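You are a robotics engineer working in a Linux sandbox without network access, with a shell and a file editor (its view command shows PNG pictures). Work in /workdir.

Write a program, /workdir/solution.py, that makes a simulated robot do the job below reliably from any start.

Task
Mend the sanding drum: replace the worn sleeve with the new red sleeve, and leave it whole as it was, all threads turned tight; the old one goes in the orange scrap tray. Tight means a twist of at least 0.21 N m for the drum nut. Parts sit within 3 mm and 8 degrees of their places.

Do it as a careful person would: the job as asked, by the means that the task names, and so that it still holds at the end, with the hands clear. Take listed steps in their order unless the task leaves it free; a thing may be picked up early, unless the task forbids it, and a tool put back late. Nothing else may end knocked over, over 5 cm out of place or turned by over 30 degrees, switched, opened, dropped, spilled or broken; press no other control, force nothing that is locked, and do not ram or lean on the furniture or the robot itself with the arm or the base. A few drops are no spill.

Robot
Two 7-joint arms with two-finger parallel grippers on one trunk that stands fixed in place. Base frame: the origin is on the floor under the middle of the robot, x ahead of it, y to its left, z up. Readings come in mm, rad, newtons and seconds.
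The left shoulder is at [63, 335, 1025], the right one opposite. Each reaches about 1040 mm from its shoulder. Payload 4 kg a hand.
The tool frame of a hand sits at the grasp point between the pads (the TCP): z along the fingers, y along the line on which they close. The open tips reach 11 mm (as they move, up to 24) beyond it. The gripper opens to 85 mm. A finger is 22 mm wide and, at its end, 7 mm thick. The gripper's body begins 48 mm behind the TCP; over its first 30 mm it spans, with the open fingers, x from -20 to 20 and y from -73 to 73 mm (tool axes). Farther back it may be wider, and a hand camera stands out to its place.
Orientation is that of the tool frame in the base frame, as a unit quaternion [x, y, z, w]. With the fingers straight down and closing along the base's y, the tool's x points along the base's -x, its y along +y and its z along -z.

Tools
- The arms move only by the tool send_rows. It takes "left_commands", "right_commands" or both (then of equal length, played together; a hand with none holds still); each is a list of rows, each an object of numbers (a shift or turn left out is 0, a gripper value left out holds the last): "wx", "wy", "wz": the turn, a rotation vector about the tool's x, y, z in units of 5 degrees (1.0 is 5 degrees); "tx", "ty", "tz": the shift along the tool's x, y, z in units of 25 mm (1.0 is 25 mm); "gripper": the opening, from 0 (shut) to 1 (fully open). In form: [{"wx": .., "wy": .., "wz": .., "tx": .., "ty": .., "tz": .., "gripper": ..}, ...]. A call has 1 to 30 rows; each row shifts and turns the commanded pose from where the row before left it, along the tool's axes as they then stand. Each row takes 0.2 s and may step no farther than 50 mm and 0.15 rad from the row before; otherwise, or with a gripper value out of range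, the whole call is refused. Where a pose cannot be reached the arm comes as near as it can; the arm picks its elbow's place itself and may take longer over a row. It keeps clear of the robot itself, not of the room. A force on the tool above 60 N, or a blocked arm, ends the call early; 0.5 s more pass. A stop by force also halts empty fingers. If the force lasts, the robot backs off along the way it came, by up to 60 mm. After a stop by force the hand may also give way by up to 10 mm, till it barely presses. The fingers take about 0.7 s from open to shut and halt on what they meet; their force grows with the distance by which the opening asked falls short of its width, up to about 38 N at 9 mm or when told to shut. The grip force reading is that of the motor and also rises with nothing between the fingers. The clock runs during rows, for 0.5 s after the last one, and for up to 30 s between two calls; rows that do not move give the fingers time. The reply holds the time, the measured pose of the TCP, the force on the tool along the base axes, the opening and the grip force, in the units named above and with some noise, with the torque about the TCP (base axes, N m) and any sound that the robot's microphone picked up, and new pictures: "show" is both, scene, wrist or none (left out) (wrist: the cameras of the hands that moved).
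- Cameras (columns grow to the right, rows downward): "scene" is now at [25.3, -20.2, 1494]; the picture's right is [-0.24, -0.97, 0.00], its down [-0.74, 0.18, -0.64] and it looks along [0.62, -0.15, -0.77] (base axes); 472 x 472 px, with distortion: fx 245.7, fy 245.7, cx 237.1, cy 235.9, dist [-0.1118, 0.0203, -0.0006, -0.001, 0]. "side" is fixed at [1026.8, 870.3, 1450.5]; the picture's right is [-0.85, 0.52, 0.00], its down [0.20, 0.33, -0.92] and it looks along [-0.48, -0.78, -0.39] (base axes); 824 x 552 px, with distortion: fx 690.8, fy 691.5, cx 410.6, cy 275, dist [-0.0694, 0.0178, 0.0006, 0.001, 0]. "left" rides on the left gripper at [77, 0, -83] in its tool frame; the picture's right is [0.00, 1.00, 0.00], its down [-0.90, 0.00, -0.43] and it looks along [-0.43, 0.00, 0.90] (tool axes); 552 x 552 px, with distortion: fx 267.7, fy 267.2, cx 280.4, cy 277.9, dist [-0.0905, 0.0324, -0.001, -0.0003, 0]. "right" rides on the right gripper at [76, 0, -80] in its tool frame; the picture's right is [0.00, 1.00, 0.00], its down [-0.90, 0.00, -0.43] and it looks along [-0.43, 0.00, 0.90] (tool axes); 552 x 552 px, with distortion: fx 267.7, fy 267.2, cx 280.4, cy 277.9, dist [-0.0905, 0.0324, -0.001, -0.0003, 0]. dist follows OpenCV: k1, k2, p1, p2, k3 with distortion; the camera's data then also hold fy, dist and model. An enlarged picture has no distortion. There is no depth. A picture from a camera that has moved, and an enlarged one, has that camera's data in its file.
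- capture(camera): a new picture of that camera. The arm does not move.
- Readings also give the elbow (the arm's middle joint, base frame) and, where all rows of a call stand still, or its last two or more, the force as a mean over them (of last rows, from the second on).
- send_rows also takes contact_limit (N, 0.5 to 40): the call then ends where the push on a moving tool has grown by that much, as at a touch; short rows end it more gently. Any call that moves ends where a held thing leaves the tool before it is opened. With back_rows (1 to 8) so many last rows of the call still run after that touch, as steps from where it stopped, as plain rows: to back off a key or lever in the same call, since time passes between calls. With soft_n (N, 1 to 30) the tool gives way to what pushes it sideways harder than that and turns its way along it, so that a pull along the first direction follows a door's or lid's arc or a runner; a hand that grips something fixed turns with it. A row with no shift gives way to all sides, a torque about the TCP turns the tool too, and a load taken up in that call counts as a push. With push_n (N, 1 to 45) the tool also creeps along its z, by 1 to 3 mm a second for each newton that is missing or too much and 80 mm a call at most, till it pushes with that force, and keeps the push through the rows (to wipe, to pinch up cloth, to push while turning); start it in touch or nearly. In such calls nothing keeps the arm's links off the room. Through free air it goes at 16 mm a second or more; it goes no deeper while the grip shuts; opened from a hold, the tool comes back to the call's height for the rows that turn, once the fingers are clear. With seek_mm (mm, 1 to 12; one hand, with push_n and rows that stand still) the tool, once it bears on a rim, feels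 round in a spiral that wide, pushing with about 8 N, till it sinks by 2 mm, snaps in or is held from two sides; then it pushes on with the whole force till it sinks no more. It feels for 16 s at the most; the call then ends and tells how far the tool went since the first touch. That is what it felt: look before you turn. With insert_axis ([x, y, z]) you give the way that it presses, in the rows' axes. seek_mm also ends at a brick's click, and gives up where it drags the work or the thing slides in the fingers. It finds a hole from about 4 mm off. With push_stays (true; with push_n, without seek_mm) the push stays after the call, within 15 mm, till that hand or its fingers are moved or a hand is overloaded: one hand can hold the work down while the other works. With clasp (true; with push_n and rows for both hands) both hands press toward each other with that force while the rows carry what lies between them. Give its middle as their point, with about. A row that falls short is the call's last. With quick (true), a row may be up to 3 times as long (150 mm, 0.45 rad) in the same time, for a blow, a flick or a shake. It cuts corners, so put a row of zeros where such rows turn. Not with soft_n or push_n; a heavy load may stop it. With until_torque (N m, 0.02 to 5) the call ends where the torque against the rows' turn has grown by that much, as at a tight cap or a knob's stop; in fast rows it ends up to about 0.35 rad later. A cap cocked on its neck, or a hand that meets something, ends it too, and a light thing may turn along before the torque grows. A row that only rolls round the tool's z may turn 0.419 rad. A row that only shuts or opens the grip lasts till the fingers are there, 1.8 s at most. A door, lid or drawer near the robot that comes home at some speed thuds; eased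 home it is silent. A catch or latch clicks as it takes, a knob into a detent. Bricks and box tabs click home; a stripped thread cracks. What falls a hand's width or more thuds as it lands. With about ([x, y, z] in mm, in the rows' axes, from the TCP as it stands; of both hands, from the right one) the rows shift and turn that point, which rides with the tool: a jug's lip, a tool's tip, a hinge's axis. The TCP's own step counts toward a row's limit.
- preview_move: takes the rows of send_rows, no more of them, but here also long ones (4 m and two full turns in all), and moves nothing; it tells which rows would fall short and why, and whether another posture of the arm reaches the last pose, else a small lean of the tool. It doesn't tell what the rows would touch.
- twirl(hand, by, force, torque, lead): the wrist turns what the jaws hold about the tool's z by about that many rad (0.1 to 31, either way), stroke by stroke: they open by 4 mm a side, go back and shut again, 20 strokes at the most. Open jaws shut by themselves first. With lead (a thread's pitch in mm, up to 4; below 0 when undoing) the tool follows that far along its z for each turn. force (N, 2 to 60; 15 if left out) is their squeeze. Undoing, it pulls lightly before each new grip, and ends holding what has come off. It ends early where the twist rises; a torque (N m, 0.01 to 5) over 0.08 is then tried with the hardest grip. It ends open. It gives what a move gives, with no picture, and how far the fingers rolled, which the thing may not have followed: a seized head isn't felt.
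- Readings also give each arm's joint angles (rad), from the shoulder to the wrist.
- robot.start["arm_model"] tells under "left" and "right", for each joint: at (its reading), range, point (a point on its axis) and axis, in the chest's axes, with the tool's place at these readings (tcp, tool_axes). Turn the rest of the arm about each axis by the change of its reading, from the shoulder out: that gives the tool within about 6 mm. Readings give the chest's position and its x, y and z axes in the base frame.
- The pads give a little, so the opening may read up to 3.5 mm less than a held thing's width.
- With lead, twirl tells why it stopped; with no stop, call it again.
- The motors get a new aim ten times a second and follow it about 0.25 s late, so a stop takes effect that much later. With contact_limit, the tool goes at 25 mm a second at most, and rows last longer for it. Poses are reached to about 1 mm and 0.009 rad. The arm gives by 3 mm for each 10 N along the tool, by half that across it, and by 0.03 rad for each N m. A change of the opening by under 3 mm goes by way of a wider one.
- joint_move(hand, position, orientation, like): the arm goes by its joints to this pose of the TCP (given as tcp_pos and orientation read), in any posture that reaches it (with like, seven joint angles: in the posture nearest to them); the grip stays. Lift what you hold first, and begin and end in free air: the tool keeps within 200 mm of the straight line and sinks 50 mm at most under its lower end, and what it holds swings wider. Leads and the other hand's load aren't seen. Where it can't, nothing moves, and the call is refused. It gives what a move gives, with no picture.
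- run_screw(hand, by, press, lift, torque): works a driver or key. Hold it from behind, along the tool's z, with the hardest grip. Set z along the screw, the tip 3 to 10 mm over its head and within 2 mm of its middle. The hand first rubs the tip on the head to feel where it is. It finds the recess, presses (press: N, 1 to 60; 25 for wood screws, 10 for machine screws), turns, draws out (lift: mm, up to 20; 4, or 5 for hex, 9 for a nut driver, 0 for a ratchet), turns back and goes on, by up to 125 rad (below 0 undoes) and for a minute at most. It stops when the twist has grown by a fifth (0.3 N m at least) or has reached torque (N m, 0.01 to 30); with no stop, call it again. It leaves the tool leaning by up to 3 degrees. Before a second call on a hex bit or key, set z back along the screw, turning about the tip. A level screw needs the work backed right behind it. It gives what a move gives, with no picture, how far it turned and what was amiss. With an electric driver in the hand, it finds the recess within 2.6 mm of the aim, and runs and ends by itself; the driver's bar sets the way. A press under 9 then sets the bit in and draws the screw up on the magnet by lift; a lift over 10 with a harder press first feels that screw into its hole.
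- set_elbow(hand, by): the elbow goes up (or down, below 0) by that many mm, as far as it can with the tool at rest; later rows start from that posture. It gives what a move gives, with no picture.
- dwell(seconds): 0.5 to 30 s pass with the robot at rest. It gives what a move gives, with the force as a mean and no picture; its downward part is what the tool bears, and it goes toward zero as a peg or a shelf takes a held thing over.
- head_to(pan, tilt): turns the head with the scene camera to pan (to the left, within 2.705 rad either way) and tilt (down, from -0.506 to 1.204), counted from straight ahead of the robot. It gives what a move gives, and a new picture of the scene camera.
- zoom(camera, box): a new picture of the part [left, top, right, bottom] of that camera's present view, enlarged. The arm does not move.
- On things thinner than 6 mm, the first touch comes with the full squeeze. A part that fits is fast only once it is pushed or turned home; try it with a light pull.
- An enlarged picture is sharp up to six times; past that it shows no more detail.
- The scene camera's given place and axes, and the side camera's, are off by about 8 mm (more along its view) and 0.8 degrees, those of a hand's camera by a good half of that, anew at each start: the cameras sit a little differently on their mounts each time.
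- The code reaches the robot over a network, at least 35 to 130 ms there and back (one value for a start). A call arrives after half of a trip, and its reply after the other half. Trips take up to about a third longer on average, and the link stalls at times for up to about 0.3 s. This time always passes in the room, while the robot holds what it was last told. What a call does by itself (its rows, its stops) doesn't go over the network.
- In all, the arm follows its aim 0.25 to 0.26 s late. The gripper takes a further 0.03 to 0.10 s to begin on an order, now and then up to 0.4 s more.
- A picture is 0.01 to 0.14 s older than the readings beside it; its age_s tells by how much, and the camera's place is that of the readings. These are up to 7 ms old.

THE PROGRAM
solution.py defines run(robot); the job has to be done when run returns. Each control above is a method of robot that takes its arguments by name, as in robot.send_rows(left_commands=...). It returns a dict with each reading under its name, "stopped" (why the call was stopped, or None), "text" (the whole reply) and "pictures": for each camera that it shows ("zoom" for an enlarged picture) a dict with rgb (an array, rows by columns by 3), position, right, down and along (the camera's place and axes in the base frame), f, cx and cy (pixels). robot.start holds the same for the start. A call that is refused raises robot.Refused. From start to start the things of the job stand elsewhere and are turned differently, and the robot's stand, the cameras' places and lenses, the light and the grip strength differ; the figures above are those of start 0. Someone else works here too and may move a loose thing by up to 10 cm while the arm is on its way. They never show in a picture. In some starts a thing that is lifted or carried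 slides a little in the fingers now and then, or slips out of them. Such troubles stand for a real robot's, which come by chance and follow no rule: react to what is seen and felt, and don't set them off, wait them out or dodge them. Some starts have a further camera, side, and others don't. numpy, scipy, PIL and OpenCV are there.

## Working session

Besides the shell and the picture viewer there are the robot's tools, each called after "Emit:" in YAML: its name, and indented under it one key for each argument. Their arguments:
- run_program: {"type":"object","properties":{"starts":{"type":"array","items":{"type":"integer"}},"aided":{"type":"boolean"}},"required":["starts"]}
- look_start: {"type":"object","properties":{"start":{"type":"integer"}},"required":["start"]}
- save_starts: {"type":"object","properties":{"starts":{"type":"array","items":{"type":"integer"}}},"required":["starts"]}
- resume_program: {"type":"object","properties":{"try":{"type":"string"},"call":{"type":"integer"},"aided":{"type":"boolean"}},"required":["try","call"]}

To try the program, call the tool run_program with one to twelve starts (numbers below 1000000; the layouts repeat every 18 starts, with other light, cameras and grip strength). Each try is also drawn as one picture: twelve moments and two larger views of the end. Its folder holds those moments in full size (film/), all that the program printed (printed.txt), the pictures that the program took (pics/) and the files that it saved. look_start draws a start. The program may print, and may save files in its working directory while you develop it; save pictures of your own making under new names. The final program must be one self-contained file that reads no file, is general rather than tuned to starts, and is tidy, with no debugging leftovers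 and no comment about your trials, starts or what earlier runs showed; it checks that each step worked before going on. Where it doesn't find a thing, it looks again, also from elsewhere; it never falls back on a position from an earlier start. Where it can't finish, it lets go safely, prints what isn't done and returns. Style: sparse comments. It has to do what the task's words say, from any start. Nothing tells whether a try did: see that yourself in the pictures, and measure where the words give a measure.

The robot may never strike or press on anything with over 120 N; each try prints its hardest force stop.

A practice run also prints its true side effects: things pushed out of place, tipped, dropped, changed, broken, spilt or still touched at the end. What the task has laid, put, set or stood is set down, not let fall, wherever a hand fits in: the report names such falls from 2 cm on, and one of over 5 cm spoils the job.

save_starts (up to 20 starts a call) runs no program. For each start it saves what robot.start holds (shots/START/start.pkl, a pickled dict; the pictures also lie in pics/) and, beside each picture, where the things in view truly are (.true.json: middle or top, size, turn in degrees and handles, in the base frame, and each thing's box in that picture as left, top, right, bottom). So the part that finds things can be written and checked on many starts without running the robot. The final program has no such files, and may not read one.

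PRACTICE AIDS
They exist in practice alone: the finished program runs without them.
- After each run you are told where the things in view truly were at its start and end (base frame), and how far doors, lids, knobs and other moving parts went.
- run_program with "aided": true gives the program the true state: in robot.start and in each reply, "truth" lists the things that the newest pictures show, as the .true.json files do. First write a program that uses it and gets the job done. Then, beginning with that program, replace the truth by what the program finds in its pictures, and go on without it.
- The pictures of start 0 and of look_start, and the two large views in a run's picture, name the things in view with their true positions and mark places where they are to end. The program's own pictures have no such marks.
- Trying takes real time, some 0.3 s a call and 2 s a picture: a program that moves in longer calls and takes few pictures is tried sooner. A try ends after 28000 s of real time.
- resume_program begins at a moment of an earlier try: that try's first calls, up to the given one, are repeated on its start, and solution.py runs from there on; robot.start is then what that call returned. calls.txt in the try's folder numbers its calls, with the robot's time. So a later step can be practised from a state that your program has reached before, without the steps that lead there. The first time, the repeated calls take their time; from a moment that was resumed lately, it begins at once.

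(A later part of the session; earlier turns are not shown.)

```bash
cd /workdir && cat src/b_arm.py
```

```text
def tip_reach(width):
    """How far the finger tips stand beyond the TCP at this opening."""
    return np.sqrt(57.5 ** 2 - (width / 2 - 5.5) ** 2) - 33.3


def hand_axes(yaw, lean=np.zeros(3)):
    return turn(lean) @ turn(UP * yaw) @ np.diag([-1.0, 1.0, -1.0])


def hand_boxes(width):
    """The hand as boxes: from x, to x, half span in y, height of the underside over the TCP."""
    return ((-12, 12, width / 2 + 8, -tip_reach(width) - 3), (-18, 18, width / 2 + 20, -2),
            (-21, 21, width / 2 + 32, 14), (-46, 46, 50, 74), (40, 104, 26, 58))


class Arm:
    """One arm, with its commanded pose kept as place, yaw and lean."""

    def __init__(self, robot, side):
        self.robot, self.side, self.reply = robot, side, robot.start
        model = robot.start["arm_model"][side]
        joints, tcp = np.array(model["point"]), np.array(model["tcp"])
        self.shoulder = robot.start["chest position"] + joints[1] @ robot.start["chest axes"]
        self.span = np.linalg.norm(np.diff(joints[1::2], axis=0), axis=1).sum() - 9
        self.length = np.linalg.norm(tcp - joints[5])
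        self.wrist_sign = -np.sign(np.dot(model["axis"][6], tcp - joints[6]))
        self.wrist_limit = model["range"][6][1]
        self.yaw, self.shut = 0.0, False
        self.take_over()

    def read(self, name):
        return np.array(self.reply[f"{self.side}_{name}"], float)

    @property
    def place(self):
        return self.read("tcp_pos")

    @property
    def axes(self):
        return Rotation.from_quat(self.read("orientation")).as_matrix()

    def measured_turn(self):
        z = self.axes[:, 2]
        lean = unit(np.cross(-UP, z)) * np.arctan2(np.hypot(*z[:2]), -z[2])
        y = turn(-lean) @ self.axes[:, 1]
        return self.yaw + (np.arctan2(-y[0], y[1]) - self.yaw + np.pi) % (2 * np.pi) - np.pi, lean

    def take_over(self):
        self.aim, (self.yaw, self.lean) = self.place, self.measured_turn()

    def yaw_range(self, margin):
        middle = self.yaw - self.wrist_sign * self.read("joint angles")[6]
        return middle - self.wrist_limit + margin, middle + self.wrist_limit - margin

    def stretch(self, point, lean=np.zeros(3)):
        """How far the wrist would lie beyond the arm's reach."""
        wrist = point + turn(lean) @ UP * self.length
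        return np.linalg.norm(wrist - self.shoulder, axis=-1) - self.span

    def lean_to_reach(self, point):
        way = unit(np.cross(at(point - self.shoulder, 0), UP))
        leans = (way * angle for angle in np.arange(0, 0.7, 0.005))
        return next((lean for lean in leans if self.stretch(point, lean) <= 0), way * 0.7)

    def send(self, rows, **options):
        self.reply = self.robot.send_rows(**{f"{self.side}_commands": rows}, **options)
        return self.reply["stopped"]

    def go(self, point, yaw=None, lean=None, step=35, spin=0.14, pivot=np.zeros(3), width=None,
           rest=0, **options):
        """Move the TCP to point, turning about pivot (tool frame). Tells why it stopped early."""
        point = np.array(point, float)
        yaw = self.yaw if yaw is None else yaw
        lean = self.lean_to_reach(point) if lean is None else lean
        start, yaw0, lean0 = self.aim, self.yaw, self.lean
        angle = abs(yaw - yaw0) + np.linalg.norm(lean - lean0)
        count = int(max(1, np.ceil(np.linalg.norm(point - start) / step), np.ceil(angle / spin)))
        ends = start + hand_axes(yaw0, lean0) @ pivot, point + hand_axes(yaw, lean) @ pivot
        poses = []
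        for t in np.linspace(0, 1, count + 1):
            turns = yaw0 + t * (yaw - yaw0), lean0 + t * (lean - lean0)
            poses.append((ends[0] + t * (ends[1] - ends[0]) - hand_axes(*turns) @ pivot, *turns))
        rows = [self.row(a, b, width) for a, b in zip(poses, poses[1:])] + [{}] * rest
        for first in range(0, len(rows), 30):
            stopped = self.send(rows[first:first + 30], **options)
            self.aim, self.yaw, self.lean = poses[min(first + 30, count)]
            if stopped:
                self.catch_up(poses[first:first + 31] or poses[-1:])
                return stopped
        off = Rotation.from_matrix(self.axes.T @ hand_axes(yaw, lean)).magnitude()
        if np.linalg.norm(self.place - point) > 6 or off > 0.04:
            self.take_over()
            return "fell short"
        return None

    def row(self, a, b, width):
        axes = hand_axes(*a[1:])
        shift = axes.T @ (b[0] - a[0]) / 25
        spin = Rotation.from_matrix(axes.T @ hand_axes(*b[1:])).as_rotvec(degrees=True) / 5
        row = dict(zip(("tx", "ty", "tz", "wx", "wy", "wz"), np.round([*shift, *spin], 6).tolist()))
        if width is not None:
            row["gripper"], self.shut = float(np.clip(width / 85, 0, 1)), False
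        return row

    def catch_up(self, poses):
        """After a stop the commanded pose lies on the path, as far along as the tool got."""
        path = np.array([np.r_[place, yaw, lean] for place, yaw, lean in poses])
        ticks = np.linspace(0, len(path) - 1, 2000)
        path = np.stack([np.interp(ticks, np.arange(len(path)), c) for c in path.T], -1)
        self.yaw = path[0, 3]
        yaw, _ = self.measured_turn()
        turned = (path[:, 3] - yaw + np.pi) % (2 * np.pi) - np.pi
        off = np.linalg.norm(path[:, :3] - self.place, axis=1) + 100 * np.abs(turned)
        pose = path[off.argmin()]
        self.aim, self.yaw, self.lean = pose[:3], pose[3], pose[4:]
        if off.min() > 5:
            self.take_over()

    def shift(self, by, **options):
        return self.go(self.aim + by, lean=self.lean, **options)

    def roll(self, yaw, rise=0.0, spin=0.41, **options):
        return self.go(self.aim + turn(self.lean) @ UP * rise, yaw, self.lean, spin=spin, **options)

    def fingers(self, width):
        self.shut = width == 0
        self.send([{"gripper": float(np.clip(width / 85, 0, 1))}])
        for _ in range(3):
            before = self.read("width")
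            if self.read("grip_force") > 15 if self.shut else abs(before - width) < 3:
                break
            self.send([{}])

    def home_in(self, point, tolerance, tries=3, **options):
        """Work off the arm's own error by its readings."""
        for _ in range(tries):
            error = point - self.place
            if np.linalg.norm(error) < tolerance or np.linalg.norm(error) > 8:
                break
            self.shift(error, **options)

    def holds(self, part):
        return abs(self.read("width") - part.width + 1) < 4 and self.read("grip_force") > 8


class Eye:
    """The hand's camera, calibrated on the drum."""

    def __init__(self, arm):
        self.arm, self.mount, self.bias = arm, np.zeros(6), np.zeros(3)
        self.first = arm.robot.start["pictures"][arm.side]
        given = View(self.first)
        self.offset = arm.axes.T @ (given.place - arm.place)
        self.turned = arm.axes.T @ given.axes
        self.sightings = []

    def view(self, picture, held=None):
        view = View(picture, self.mount, self.bias)
        given = View(picture, bias=self.bias)
        view.hand_axes = given.axes @ self.turned.T
        view.hand_place = given.place - view.hand_axes @ self.offset
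        width = float(self.arm.read("width"))
        tips = tip_reach(width) + 2
        outlines = [[(x, y, z) for x in (-21, 21) for y in (-76, 76) for z in (-50, -75)]]
        for sign in (-1, 1):
            finger = ((13, -1, tips), (13, 9, tips), (19, 22, tips - 30), (13, -1, -42), (21, 38, -42))
            outlines.append([(side * x, sign * (width / 2 + y), z)
                             for x, y, z in finger for side in (-1, 1)])
        if held is not None:
            outlines.append(np.concatenate([circle(UP * (tip_reach(width) - held.depth + z),
                                                   held.width / 2 + 4) for z in (-2, held.height + 6)]))
        for outline in outlines:
            view.hide(view.hand_place + np.array(outline) @ view.hand_axes.T)
        return view

    def wide(self, held=None):
        return self.view(self.arm.robot.capture(camera=self.arm.side)["pictures"][self.arm.side], held)

    def close(self, point, half, held=None):
        axes = self.arm.axes @ self.turned
        whole = View(dict(self.first, position=self.arm.place + self.arm.axes @ self.offset,
                          right=axes[:, 0], down=axes[:, 1], along=axes[:, 2]), self.mount)
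        size = np.array(whole.rgb.shape[1::-1])
        half = np.clip(half * whole.scale(point), size[0] / 12, size.min() / 2 - 1)
        middle = np.clip(whole.pixel(point), half, size - half)
        box = [int(round(v)) for v in (*(middle - half), *(middle + half))]
        return self.view(self.arm.robot.zoom(camera=self.arm.side, box=box)["pictures"]["zoom"], held)

    def note(self, view, point):
        self.sightings.append((View(view.picture), view.axes.T @ (point - view.place),
                               self.arm.place, self.arm.axes))

    def calibrate(self, point, height=None):
        """Solve for the mount and for the one point seen in all sightings; also gives the misfit."""
        rows = [np.hstack([axes, np.eye(3)]) for *_, axes in self.sightings] + [0.2 * np.eye(6)[3:]]
        gaps = [given.place - place for given, _, place, _ in self.sightings] + [np.zeros(3)]
        solved = np.linalg.lstsq(np.vstack(rows), np.concatenate(gaps), rcond=None)[0]
        self.offset, self.bias = solved[:3], solved[3:]
        self.turned = Rotation.from_matrix(
            [axes.T @ given.axes for given, *_, axes in self.sightings]).mean().as_matrix()

        def misses(v):
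            out = []
            for given, seen, *_ in self.sightings:
                miss = turn(-v[3:6]) @ (given.axes.T @ (v[6:] - given.place + self.bias) - v[:3]) - seen
                along = miss @ unit(seen)
                out += [*(miss - along * unit(seen)) / 0.2, along / (0.012 * np.linalg.norm(seen))]
            return np.r_[out, v[:3] / 5, v[3:6] / 0.009, 0 if height is None else (v[8] - height) / 0.2]

        result = least_squares(misses, np.r_[self.mount, point], loss="soft_l1", f_scale=1.5,
                               x_scale=[1, 1, 1, 0.01, 0.01, 0.01, 1, 1, 1])
        self.mount = result.x[:6]
        return result.x[6:], 0.2 * np.linalg.norm(result.fun[:-7].reshape(-1, 4)[:, :3], axis=1)
```

```bash
cd /workdir && cat src/c_job.py
```

```text
CRUISE = DRUM + 50  # of the TCP, so that the hand and its load pass over the drum
CLEAR = BLOCK + 8  # of the finger tips or a part's foot, over everything but the drum
GOOD = 0.7  # share of a part's rims that must lie on edges in the picture


class Job:
    def __init__(self, robot):
        self.robot, self.arm = robot, Arm(robot, "right")
        self.eye = Eye(self.arm)
        self.stack, self.loose, self.yaws = [WORN, RING, YELLOW, PLATE, NUT], {}, {}
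        self.drum = self.tray = self.held = None
        self.grip = self.grip_bias = None

    # Moving

    def level(self, height):
        return self.drum[2] + height

    def check_grip(self):
        if self.held and not self.arm.holds(self.held):
            part, self.held = self.held, None
            self.loose[part] = at(self.arm.place, self.level(part.height))
            raise Dropped(f"the {part.name} left the fingers")

    def move(self, point, yaw=None, **options):
        stopped = self.arm.go(point, yaw, **options)
        self.check_grip()
        if stopped:
            raise Trouble(f"a move ended early: {stopped}")

    def feel(self, point, step, limit=3):
        """Move toward point and tell whether something was met."""
        stopped = self.arm.go(point, lean=self.arm.lean, step=step, contact_limit=limit)
        self.check_grip()
        return stopped is not None

    def rise(self):
        if self.arm.aim[2] < self.level(CRUISE) - 1:
            self.move(at(self.arm.aim, self.level(CRUISE)))

    def travel(self, point, yaw=None, height=CRUISE, **options):
        self.rise()
        self.move(at(point, self.level(height)), yaw, rest=1, **options)

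    def yaws_near(self, yaw, point):
        """The yaws that the wrist allows over point, the nearest to yaw first."""
        swing = np.diff([np.arctan2(*(p - self.arm.shoulder)[1::-1]) for p in (self.arm.aim, point)])[0]
        low, high = self.arm.yaw_range(0.3)
        yaws = yaw + np.radians(np.arange(-360, 361, 15))
        yaws = yaws[(yaws > low + max(swing, 0)) & (yaws < high + min(swing, 0))]
        return yaws[np.argsort(np.abs(yaws - yaw), kind="stable")]

    def obstacles(self, but):
        """What stands on the board, as upright cylinders: x, y, radius, top."""
        x, y, _ = self.drum
        top = max([CORE] + [part.seat + part.height for part in self.stack])
        found = [(x, y, BLOCK_RADIUS, self.level(BLOCK)), (x, y, 28, self.level(top)),
                 (x, y, 5, self.level(DRUM))]
        found += [(*top[:2], part.width / 2, top[2]) for part, top in self.loose.items() if part is not but]
        if self.tray is not None:
            found += [(*p[:2], 3, p[2]) for p in square(self.tray[0], TRAY_SIDE - 4, self.tray[1])]
        return np.array(found)

    def room(self, part, tops, yaw):
        """The least gap between the open hand and what stands around, for the part at each of tops."""
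        things = self.obstacles(part)
        height = tops[0][2] - part.depth + tip_reach(part.width)
        x, y = np.moveaxis((things[:, :2] - np.array(tops)[:, None, :2]) @ hand_axes(yaw)[:2, :2], -1, 0)
        least = (np.hypot(x, y) - things[:, 2] - part.width / 2).min(1) + 4
        for x0, x1, half, underside in hand_boxes(part.width + 14):
            apart = np.hypot(np.maximum(np.maximum(x0 - x, x - x1), 0), np.maximum(np.abs(y) - half, 0))
            least = np.minimum(least, (apart - things[:, 2])[:, things[:, 3] > height + underside - 3]
                               .min(1, initial=99))
        return least

    def clear_yaw(self, part, top):
        liked = self.yaws.get(part, self.arm.yaw)
        return best((min(self.room(part, [top], yaw)[0], 14) - abs(yaw - liked), yaw)
                    for yaw in self.yaws_near(liked, top))[1]

    # Looking

    def sight(self, rims, guess, half):
        view = self.eye.close(guess, half + 1.25 * max(rim[0] for rim in rims), self.held)
        return view, fit_rims(view, rims, spot_rims(view, rims, guess, half)[0][1])

    def range_drum(self, guess, half, spread):
        """The drum's top in a close view, its range taken from its size."""
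        view = self.eye.close(guess, half + 34)
        tops = (view.place + (guess - view.place) * k for k in np.arange(1 - spread, 1 + spread, 0.025))
        top = best(spot_rims(view, DRUM_TOP, top, half)[0] for top in tops)[1]
        return view, fit_rims(view, DRUM_TOP, top, free=3)

    def find_drum(self):
        height = self.arm.aim[2]
        for place in ((500, -50), (500, -330), (420, 120), (330, -50), (650, -200)):
            self.move(at(place, height), rest=1)
            top = spot_drum(self.eye.wide())
            if top is not None:
                _, fit = self.range_drum(top, 20, 0.22)
                if fit.match > GOOD:
                    return fit.top
        raise Trouble("the drum was not found")

    def measure_drum(self, top):
        """Calibrate the camera by views of the drum from all sides, and feel its height."""
        arm, eye = self.arm, self.eye
        self.move(top + UP * 110)
        poses = [(0, 100), (38, 55), (0, 45)]
        for yaw in np.linspace(min(arm.yaw, arm.yaw_range(0.4)[1]), arm.yaw_range(0.6)[0], 3):
            arm.roll(yaw)
            for aside, height in poses:
                self.move(top + UP * height - hand_axes(yaw)[:, 0] * aside, rest=1)
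                view, fit = self.range_drum(top, 16, 0.1)
                if fit.match > GOOD:
                    top = fit.top
                    eye.note(view, top)
            poses.reverse()
        if len(eye.sightings) < 6:
            raise Trouble("the drum was not seen well enough")
        top, _ = eye.calibrate(top)
        self.move(top + UP * (tip_reach(0) + 32), width=0, rest=3)
        if not self.feel(top + UP * (tip_reach(0) - 30), 1.5):
            raise Trouble("the drum is not where it was seen")
        top, misfit = eye.calibrate(top, arm.place[2] - tip_reach(0) + 0.4)
        note("calibrated", top, misfit, eye.mount, eye.bias)
        self.drum = top - UP * DRUM
        self.rise()
        arm.fingers(85)

    def arbor_rims(self):
        if NUT in self.stack:
            return tuple((r, z + DRUM - STUD, arc) for r, z, arc in DRUM_TOP)
        if not self.stack:
            return STUD_TIP + ((27, RED.seat - STUD, 90),)
        part = self.stack[-1]
        top = part.seat + part.height
        return STUD_TIP + tuple((r, top - STUD, 180 if top > CORE else 90) for r, _, _ in part.rims[:2])

    def find_arbor(self, yaw, aside):
        """Stand beside the arbor, aside mm behind it in the tool's x, and measure its axis."""
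        rims = self.arbor_rims()
        for attempt in range(5):
            tip = self.drum + UP * STUD
            self.travel(tip - hand_axes(yaw)[:, 0] * aside, yaw)
            view, fit = self.sight(rims, tip, 10)
            note('arbor rough', fit.top, fit.match)
            if NUT not in self.stack and fit.match > 0.55:
                fit = fit_rims(view, STUD_TIP, spot_rims(view, STUD_TIP, fit.top, 2.5)[0][1],
                               windows=(0.8, 0.5, 0.4))
            note("arbor", fit.top, fit.match)
            if fit.match > 0.6:
                self.drum = fit.top - UP * STUD
                return
            self.travel(tip, self.yaws_near(yaw - attempt % 3, tip)[0], CRUISE + 60)
            score, tip = spot_rims(self.eye.wide(self.held), rims, tip, 130)[0]
            if score > 0.35:
                self.drum = tip - UP * STUD
        raise Trouble("the arbor was not found")

    def outlooks(self, point):
        """Wide views of the place around point, one after another from new stands."""
        for swing, ahead in ((0, 0), (-2.1, 0), (-4.2, 0), (0, -130), (-3.1, -130), (-1.6, -130), (-4.7, -130)):
            yaw = self.yaws_near(swing, point)[0]
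            stand = at(point - hand_axes(yaw)[:, 0] * ahead, self.level(CRUISE + 80))
            while self.arm.stretch(stand) > 0:
                stand += 5 * unit(self.arm.shoulder - stand)
            self.rise()
            self.arm.go(stand, yaw, rest=1)
            self.check_grip()
            yield self.eye.wide(self.held)

    def sight_part(self, part, guess, half=12):
        """The part's top, if it lies near guess."""
        view, fit = self.sight(part.rims, guess, half)
        size = fit_rims(view, part.rims, fit.top, free=3, windows=(1.0, 0.6))
        ok = fit.match > GOOD and abs(size.top[2] - guess[2]) < 5 and looks_like(view, part, fit.top)
        note("sight", part.name, fit.top, fit.match, size.top[2] - guess[2], ok)
        return fit.top if ok else None

    def search(self, part, around):
        for view in self.outlooks(around):
            found = []
            for floor in (0, TABLE, TRAY_FLOOR):
                middle = at(around, self.level(floor + part.height))
                found += [(score, top) for score, top in spot_rims(view, part.rims, middle, 250, 30)
                          if score > 0.4 and looks_like(view, part, top) and gap(top, self.drum) > 40
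                          and all(gap(top, place) > 15 for other, place in self.loose.items()
                                  if other is not part)]
            for _, top in sorted(found, key=lambda candidate: -candidate[0])[:4]:
                top = self.sight_part(part, top)
                if top is not None:
                    self.loose[part] = top
                    return
        raise Trouble(f"the {part.name} was not found")

    def find_tray(self):
        around = at(self.drum if self.tray is None else self.tray[0], self.level(TRAY_RIM))
        for view in self.outlooks(around):
            tray = spot_tray(view, around, 200)
            note("tray", tray)
            if tray is not None:
                self.tray = tray
                return
        raise Trouble("the scrap tray was not found")

    def held_pose(self):
        """The held part's top and axis in the tool's frame, from a close view."""
        part, arm = self.held, self.arm
        view = self.eye.close(arm.place + arm.axes @ self.grip.top, part.width / 2 + 14)
        view.hidden[:] = 0
        place, axes = view.hand_place, view.hand_axes
        fits = [fit_rims(view, part.rims, place + axes @ (self.grip.top + UP * slide),
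                         axes @ self.grip.axis, 5, axes[:, 1]) for slide in (0, 3, 6)]
        fit = best((fit.match, fit) for fit in fits)[1]
        return Fit(axes.T @ (fit.top - place), axes.T @ fit.axis, fit.match)

    def regauge(self):
        """Follow a part that has slid in the fingers."""
        seen = self.held_pose()
        top, axis = seen.top + self.grip_bias[0], unit(seen.axis + self.grip_bias[1])
        note("in hand", top - self.grip.top, np.degrees(axis - self.grip.axis), seen.match)
        if seen.match > GOOD and np.linalg.norm(top - self.grip.top) + 25 * np.linalg.norm(axis - self.grip.axis) > 1.5:
            self.grip = Fit(top, axis, seen.match)

    # Handling

    def grip_place(self, part, top):
        return top + turn(self.arm.lean) @ UP * (tip_reach(part.width) - part.depth)

    def close_on(self, part, top):
        """Go down around the part with open fingers and shut them."""
        arm = self.arm
        goal = self.grip_place(part, top)
        above = goal + UP * (part.depth + 4)
        arm.shift((above - arm.place) * [1, 1, 0] + UP * (above[2] - arm.aim[2]))
        if self.feel(arm.aim + goal - arm.place, 4, 5):
            raise Trouble(f"the fingers met something beside the {part.name}")
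        arm.home_in(goal, 1.0, 1, contact_limit=5)
        arm.fingers(0)
        note("grip", part.name, arm.place - goal, arm.read("width"), arm.read("ft_force"))
        if not arm.holds(part):
            arm.fingers(part.width + 14)
            raise Trouble(f"the {part.name} was not gripped")

    def take_hold(self, part, top):
        arm = self.arm
        self.held = part
        self.loose.pop(part, None)
        if part in self.stack:
            self.stack.remove(part)
        self.grip = Fit(arm.axes.T @ (top - arm.place) * [1, 0, 1], arm.axes.T @ UP, 1.0)
        self.grip_bias = np.zeros((2, 3))

    def pick(self, part):
        arm = self.arm
        for _ in range(5):
            top = self.loose[part]
            yaw = self.clear_yaw(part, top)
            self.travel(top, yaw, width=part.width + 14)
            top = self.sight_part(part, top)
            if top is not None:
                self.move(at(top, max(self.level(CLEAR), top[2] + 12) + tip_reach(part.width)), rest=1)
                top = self.sight_part(part, top, 5)
            if top is None:
                self.search(part, self.loose[part])
                continue
            self.loose[part] = top
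            self.close_on(part, top)
            self.take_hold(part, top)
            seen = self.held_pose()
            note("reference", seen.top, self.grip.top, np.degrees(seen.axis), seen.match)
            self.grip_bias = self.grip.top - seen.top, self.grip.axis - seen.axis
            self.move(arm.aim + UP * 12, step=6)
            return
        raise Trouble(f"the {part.name} could not be picked up")

    def pull_off(self, part):
        """Draw the topmost part off the arbor."""
        self.find_arbor(self.work_yaw, 0)
        top = self.drum + UP * (part.seat + part.height)
        self.move(top + UP * (tip_reach(part.width) + 12), width=part.width + 14, rest=2)
        self.close_on(part, top)
        self.take_hold(part, top)
        self.lift_off()

    def lift_off(self):
        clear = self.arm.aim[2] + self.held.entry + 3 - self.held.seat
        if self.feel(at(self.arm.aim, clear), 4, 6):
            raise Trouble(f"the {self.held.name} sticks on the arbor")

    def let_go(self):
        part, self.held = self.held, None
        self.arm.fingers(part.width + 14)

    def set_down(self, spot, yaw):
        """Stand the held part on spot; tells whether the place was free."""
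        part, arm = self.held, self.arm
        self.travel(spot, yaw)
        self.regauge()
        top = spot + UP * part.height
        lean = arm.lean_to_reach(top + UP * 10)
        tilt = np.cross(hand_axes(yaw) @ self.grip.axis, UP)
        if np.linalg.norm(tilt) > 0.04 and arm.stretch(top + UP * 10, tilt) < 0:
            lean = tilt
        goal = top - hand_axes(yaw, lean) @ self.grip.top
        self.move(goal + UP * CLEAR, lean=lean)
        if self.feel(goal + UP * 6, 5, 4) or not self.feel(goal - UP * 5, 1):
            return False
        note("set down", part.name, arm.place - goal)
        self.let_go()
        self.loose[part], self.yaws[part] = top, yaw
        self.move(arm.aim + UP * (CLEAR + 6), lean=lean, rest=1)
        return True

    def free_spot(self, view, part):
        """The best bare place on the board for the part, with the hand's yaw there."""
        grid, bare = bare_board(view, self.drum)
        usable = bare > part.width / 2 + 8
        usable &= self.arm.stretch(grid + UP * 50) < -10
        cells = 4 * np.argwhere(usable[::4, ::4])
        if not len(cells):
            return None
        spots = grid[tuple(cells.T)]
        merit = np.minimum(bare[tuple(cells.T)], part.width / 2 + 25)
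        merit -= 0.03 * np.linalg.norm(spots - self.drum, axis=1)
        if RED in self.loose:
            merit -= 0.5 * np.maximum(105 - np.linalg.norm((spots - self.loose[RED])[:, :2], axis=1), 0)
        found = []
        for yaw in self.yaws_near(self.work_yaw, self.drum)[:13]:
            jaw = np.round(hand_axes(yaw)[:2, 1] * (part.width / 2 + 12) / 2).astype(int)
            beside = np.min([bare[tuple(np.clip(cells + k * jaw, 0, len(bare) - 1).T)] for k in (-1, 1)], 0)
            room = np.minimum(self.room(part, spots + UP * part.height, yaw), beside - 10)
            score = np.where(room > 4, merit + np.minimum(room, 14) - 3 * abs(yaw - self.work_yaw), -np.inf)
            found.append((score.max(), spots[score.argmax()], yaw))
        score, spot, yaw = best(found)
        note("spot", part.name, score, spot, yaw)
        return (spot, yaw) if np.isfinite(score) else None

    def park(self):
        part = self.held
        for view in self.outlooks(self.drum - [40, 0, 0]):
            free = self.free_spot(view, part)
            if free is not None and self.set_down(*free):
                seen = self.sight_part(part, self.loose[part])
                if seen is not None:
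                    self.loose[part] = seen
                return
        raise Trouble(f"no place was found for the {part.name}")

    def scrap(self):
        for _ in range(3):
            self.find_tray()
            spot = at(self.tray[0], self.level(TRAY_FLOOR))
            if self.set_down(spot, self.clear_yaw(WORN, spot + UP * WORN.height)):
                self.sight_part(WORN, self.loose[WORN])
                return
        raise Trouble("the worn sleeve could not be stood in the tray")

    def slide_on(self):
        """Lower the held part onto the arbor till it sits; the fingers stay shut."""
        part, arm = self.held, self.arm
        for attempt in range(5):
            self.find_arbor(self.work_yaw, 38)
            self.regauge()
            foot = hand_axes(arm.yaw) @ self.grip.top - UP * part.height
            mouth = self.drum + UP * part.entry - foot
            seat = self.level(part.seat + THREAD * (part is NUT)) - foot[2]
            self.move(at(mouth, arm.aim[2]), lean=np.zeros(3))
            self.move(mouth + UP * 12, lean=np.zeros(3), step=10, rest=1)
            self.move(arm.aim + mouth + UP * 3 - arm.place, lean=np.zeros(3), step=5, rest=1)
            note("over", arm.place - mouth)
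            aside = (mouth - arm.place) * [1, 1, 0]
            for limit in (3, 4, 6):
                for z, step in ((mouth[2] - 3, 1.2), (seat + 4, 4), (seat - 3, 1)):
                    if arm.aim[2] > z + 0.5:
                        met, aside = self.feel(at(arm.aim + aside, z), step, limit), 0
                        if met:
                            break
                note("seated", part.name, arm.place - at(mouth, seat), arm.read("ft_force"))
                if arm.place[2] < seat + 1.5:
                    return
        raise Trouble(f"the {part.name} does not go onto the arbor")

    def put_on(self):
        part = self.held
        self.slide_on()
        self.let_go()
        self.stack.append(part)

    # The nut

    def twist(self):
        self.arm.send([{}] * 3)
        return float(self.arm.read("moment")[2])

    def nut_is_caught(self):
        """Tell by a light pull whether the thread holds the nut."""
        arm = self.arm
        before = arm.place[2]
        arm.shift(UP * 2, rest=3)
        note("pull", arm.place[2] - before, arm.read("ft_force")[2])
        caught = arm.place[2] - before < 0.8 or arm.read("ft_force")[2] < -3.5
        arm.shift(-UP * 2)
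        return caught

    def regrip_nut(self, top, yaw):
        arm = self.arm
        arm.fingers(NUT.width + 9)
        goal = self.grip_place(NUT, top)
        arm.go(at(arm.aim, arm.aim[2]), yaw, arm.lean, spin=0.41)
        arm.home_in(goal, 1.0, 1)
        arm.fingers(0)
        note("regrip", arm.place - goal, arm.read("ft_force"))

    def unscrew(self):
        arm = self.arm
        self.find_arbor(arm.yaw, 0)
        top = self.drum + UP * DRUM
        low, high = arm.yaw_range(0.2)
        arm.roll(low)
        self.move(top + UP * (tip_reach(NUT.width) + 12), width=NUT.width + 14, rest=2)
        self.close_on(NUT, top)
        lead = PITCH * (high - low) / (2 * np.pi)
        for _ in range(12):
            stopped = arm.roll(high, lead, until_torque=0.4)
            note("stroke", stopped, arm.place - self.grip_place(NUT, top), arm.read("ft_force"), arm.read("moment"))
            top = top + UP * lead
            if top[2] > self.level(DRUM + THREAD - 2) and not self.nut_is_caught():
                self.take_hold(NUT, top)
                return self.lift_off()
            self.regrip_nut(top, low)
        raise Trouble("the nut does not come off")

    def screw_on(self):
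        arm = self.arm
        low, high = arm.yaw_range(0.2)
        top = self.drum + UP * (DRUM + THREAD)
        pivot = self.grip.top * [1, 1, 0]
        arm.shift(-UP * 0.5)
        arm.roll(high, pivot=pivot, until_torque=0.2)
        for stroke in range(12):
            left = (top[2] - self.level(DRUM)) / PITCH * 2 * np.pi
            fast = np.clip(left - 2.5, 0, high - low)
            stopped = None
            for angle, spin in ((fast, 0.41), (high - low - fast, 0.06)):
                if angle > 0.01 and not stopped:
                    yaw = arm.yaw
                    stopped = arm.roll(yaw - angle, -PITCH * angle / (2 * np.pi), spin, pivot=pivot, until_torque=0.12)
                    top = top - UP * PITCH * (yaw - arm.yaw) / (2 * np.pi)
                    note("in", stroke, stopped, arm.yaw, top[2] - self.level(DRUM), arm.read("ft_force"), arm.read("moment"))
            if stopped:
                for i in range(60):
                    twist = self.twist()
                    note("twist", arm.yaw, arm.measured_turn()[0], twist, arm.read("ft_force"))
                    if abs(twist) > 0.33 or arm.yaw < low - 0.1:
                        break
                    arm.roll(arm.yaw - 0.06, -0.012)
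                if abs(twist) > 0.33:
                    self.let_go()
                    self.stack.append(NUT)
                    return
            if stroke < 2:
                self.nut_is_caught()
            self.regrip_nut(at(top, max(top[2], self.level(DRUM))), high)
            pivot = np.zeros(3)
        raise Trouble("the nut does not get tight")

    # The job

    def clear_other_hand(self):
        other = Arm(self.robot, "left")
        out = other.aim - other.shoulder
        swing = max(0.35 - np.arctan2(out[1], out[0]), 0)
        other.go(other.shoulder + turn(UP * swing) @ out, other.yaw + swing)
        self.arm.reply = other.reply

    def mend(self):
        self.clear_other_hand()
        self.work_yaw = 0.0
        top = self.find_drum()
        self.drum = top - UP * DRUM
        self.measure_drum(top)
        self.work_yaw = self.yaws_near(0.0, self.drum)[0]
        self.find_tray()
        self.search(RED, self.drum - [40, 0, 0])
        self.unscrew()
        self.park()
        for part in (PLATE, YELLOW, RING):
            self.pull_off(part)
            self.park()
        self.pull_off(WORN)
        self.scrap()
        for part in (RED, RING, YELLOW, PLATE):
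            self.pick(part)
            self.put_on()
        self.pick(NUT)
        self.slide_on()
        self.screw_on()
        self.rise()
        self.find_arbor(self.work_yaw, 38)


def run(robot):
    try:
        Job(robot).mend()
    except Trouble as trouble:
        print("Not done:", trouble)
```

```bash
cd /workdir && cat src/z_dev.py && cat truth.py mont.py && ls && ls runs
```

```text
import pickle, time, os, traceback
np.set_printoptions(precision=2, suppress=True, linewidth=250)
_LOG = open("log.txt", "w")
_STATE = dict(t=0, n=0, truth={}, reply=None, pic=0)


def _fmt(v):
    if isinstance(v, (float, np.floating)):
        return f"{v:.3f}"
    if isinstance(v, tuple):
        return "(" + ", ".join(map(_fmt, v)) + ")"
    return str(v)


def note(*a):
    print(f"[{_STATE['n']} {_STATE['t']:.0f}s] >>", *map(_fmt, a), file=_LOG, flush=True)


class _Spy:
    def __init__(self, robot):
        self._r, self.start, self.Refused = robot, robot.start, robot.Refused
        _STATE["reply"] = robot.start

    def __getattr__(self, name):
        def call(**k):
            r = getattr(self._r, name)(**k)
            S = _STATE
            S["n"] += 1
            line = ""
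            if "right_tcp_pos" in r:
                S["t"], S["reply"] = r["time_s"], r
                rows = k.get("right_commands", [])
                opts = {a: b for a, b in k.items() if not a.endswith("commands")}
                sounds = [l for l in r["text"].split("\n") if "sound" in l.lower() or "heard" in l.lower()]
                line = f"{len(rows)}r {opts or ''} {r['right_tcp_pos']} F{r['right_ft_force']} M{r['right_moment']} w{r['right_width']} g{r['right_grip_force']} q7 {r['right_joint angles'][6]} {(r['stopped'] or '')[:90].replace('(right hand): the force on the tool changed by as much as was asked; the command','CONTACT')} {sounds or ''}"
            for cam, p in (r.get("pictures") or {}).items():
                S["pic"] += 1
                q = dict(p, rgb=None, png=cv2.imencode(".png", p["rgb"])[1])
                pickle.dump(dict(pic=q, reply={a: b for a, b in S["reply"].items() if a not in ("pictures", "arm_model")},
                                 truth=r.get("truth")), open(f"p{S['n']:04d}.pkl", "wb"))
                p["n"] = S["n"]
                for t in r.get("truth") or []:
                    v = (t.get("centre", t.get("top")), t.get("tilt"), t.get("yaw"))
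                    if S["truth"].get(t["name"]) != v:
                        S["truth"][t["name"]] = v
                        line += f" |{t['name']} {v[0]} t{v[1]} y{v[2]}"
            print(f"[{S['n']} {S['t']:.0f}s] {name} {line}", file=_LOG, flush=True)
            return r
        return call


_fit_rims = fit_rims


def fit_rims(view, rims, top, axis=UP, free=2, jaws=None, **k):
    fit = _fit_rims(view, rims, top, axis, free, jaws, **k)
    n = view.picture.get("n", 0)
    view.fits = getattr(view, "fits", []) + [(rims, fit, jaws)]
    img = np.ascontiguousarray(view.rgb[..., ::-1])
    img[(view.hidden > 0) & (np.indices(view.hidden.shape).sum(0) % 9 == 0)] = (255, 0, 255)
    for i, (r, f, j) in enumerate(view.fits):
        if i in (0, len(view.fits) - 1):
            for p in view.pixel(rim_points(r, f.top, f.axis, view.place, j)[0]):
                cv2.circle(img, tuple(np.clip(p * 16, -1e6, 1e6).astype(int).tolist()), 16, (0, 0, 255) if i else (0, 255, 0), -1, cv2.LINE_AA, 4)
        cv2.putText(img, f"{n} {f.top} m{f.match:.2f}", (4, 40 + 20 * i), 0, 0.6, (0, 255, 255), 1)
    cv2.imwrite(f"f{n:04d}.jpg", img)
    pickle.dump(dict(place=view.place, axes=view.axes, hidden=np.packbits(view.hidden > 0), hand_place=view.hand_place,
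                     hand_axes=view.hand_axes, fits=[(r, f.top, f.axis, f.match, j) for r, f, j in view.fits]), open(f"f{n:04d}.pkl", "wb"))
    return fit


_run = run


def run(robot):
    try:
        _run(_Spy(robot))
    except Exception:
        traceback.print_exc(file=_LOG)
        print(traceback.format_exc()[-600:])
    print("calls", _STATE["n"], "time", _STATE["t"])
    _LOG.flush()
import json,glob,pickle
def things(s):
    d={}
    for f in glob.glob(f'shots/{s}/pics/*.true.json'):
        for t in json.load(open(f))['things']: d[t['name']]=t
    return d
if __name__=='__main__':
  import sys
  for s in (map(int,sys.argv[1:]) if len(sys.argv)>1 else range(18)):
    st=pickle.load(open(f'shots/{s}/start.pkl','rb'))
    print('==',s,st['left_tcp_pos'],st['right_tcp_pos'],st['chest position'],st['head pan, tilt'],list(st['pictures']), st['left_orientation'])
    for n,t in sorted(things(s).items(),key=lambda x:x[1].get('centre',x[1].get('top'))[2]):
        print('  ',n,t.get('centre',t.get('top')),t.get('size'),t.get('yaw'),t.get('foot_top_z'))
import sys,cv2,numpy as np
def mont(ims,cols,out,size=None):
    if size: ims=[cv2.resize(i,size,interpolation=cv2.INTER_AREA if i.shape[1]>size[0] else cv2.INTER_CUBIC) for i in ims]
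    h=max(i.shape[0] for i in ims);w=max(i.shape[1] for i in ims)
    rows=(len(ims)+cols-1)//cols
    M=np.zeros((rows*h,cols*w,3),np.uint8)
    for k,i in enumerate(ims):
        M[k//cols*h:k//cols*h+i.shape[0],k%cols*w:k%cols*w+i.shape[1]]=i
    cv2.imwrite(out,M)
if __name__=='__main__':
    out=sys.argv[1];cols=int(sys.argv[2]);sz=int(sys.argv[3])
    ims=[]
    for f in sys.argv[4:]:
        i=cv2.imread(f)
        if sz: i=cv2.resize(i,(sz,int(sz*i.shape[0]/i.shape[1])),interpolation=cv2.INTER_AREA if i.shape[1]>sz else cv2.INTER_CUBIC)
        cv2.putText(i,'/'.join(f.split('/')[-3::2])[-30:],(3,12),0,0.45,(0,255,255),1)
        ims.append(i)
    mont(ims,cols,out)
build.py
lib0.py
lib1.py
mont.py
pics
pm.py
runs
shots
solution.py
src
start0
t1.py
t2.py
t3.py
t4.py
truth.py
v
x_prof.py
002_start0
003_start0
004_start0
005_start0
006_start0
007_start2
007_start4
007_start7
008_start0
008_start7
009_start0
009_start13
009_start4
009_start7
009_start8
010_start13
011_start13
012_start13
```

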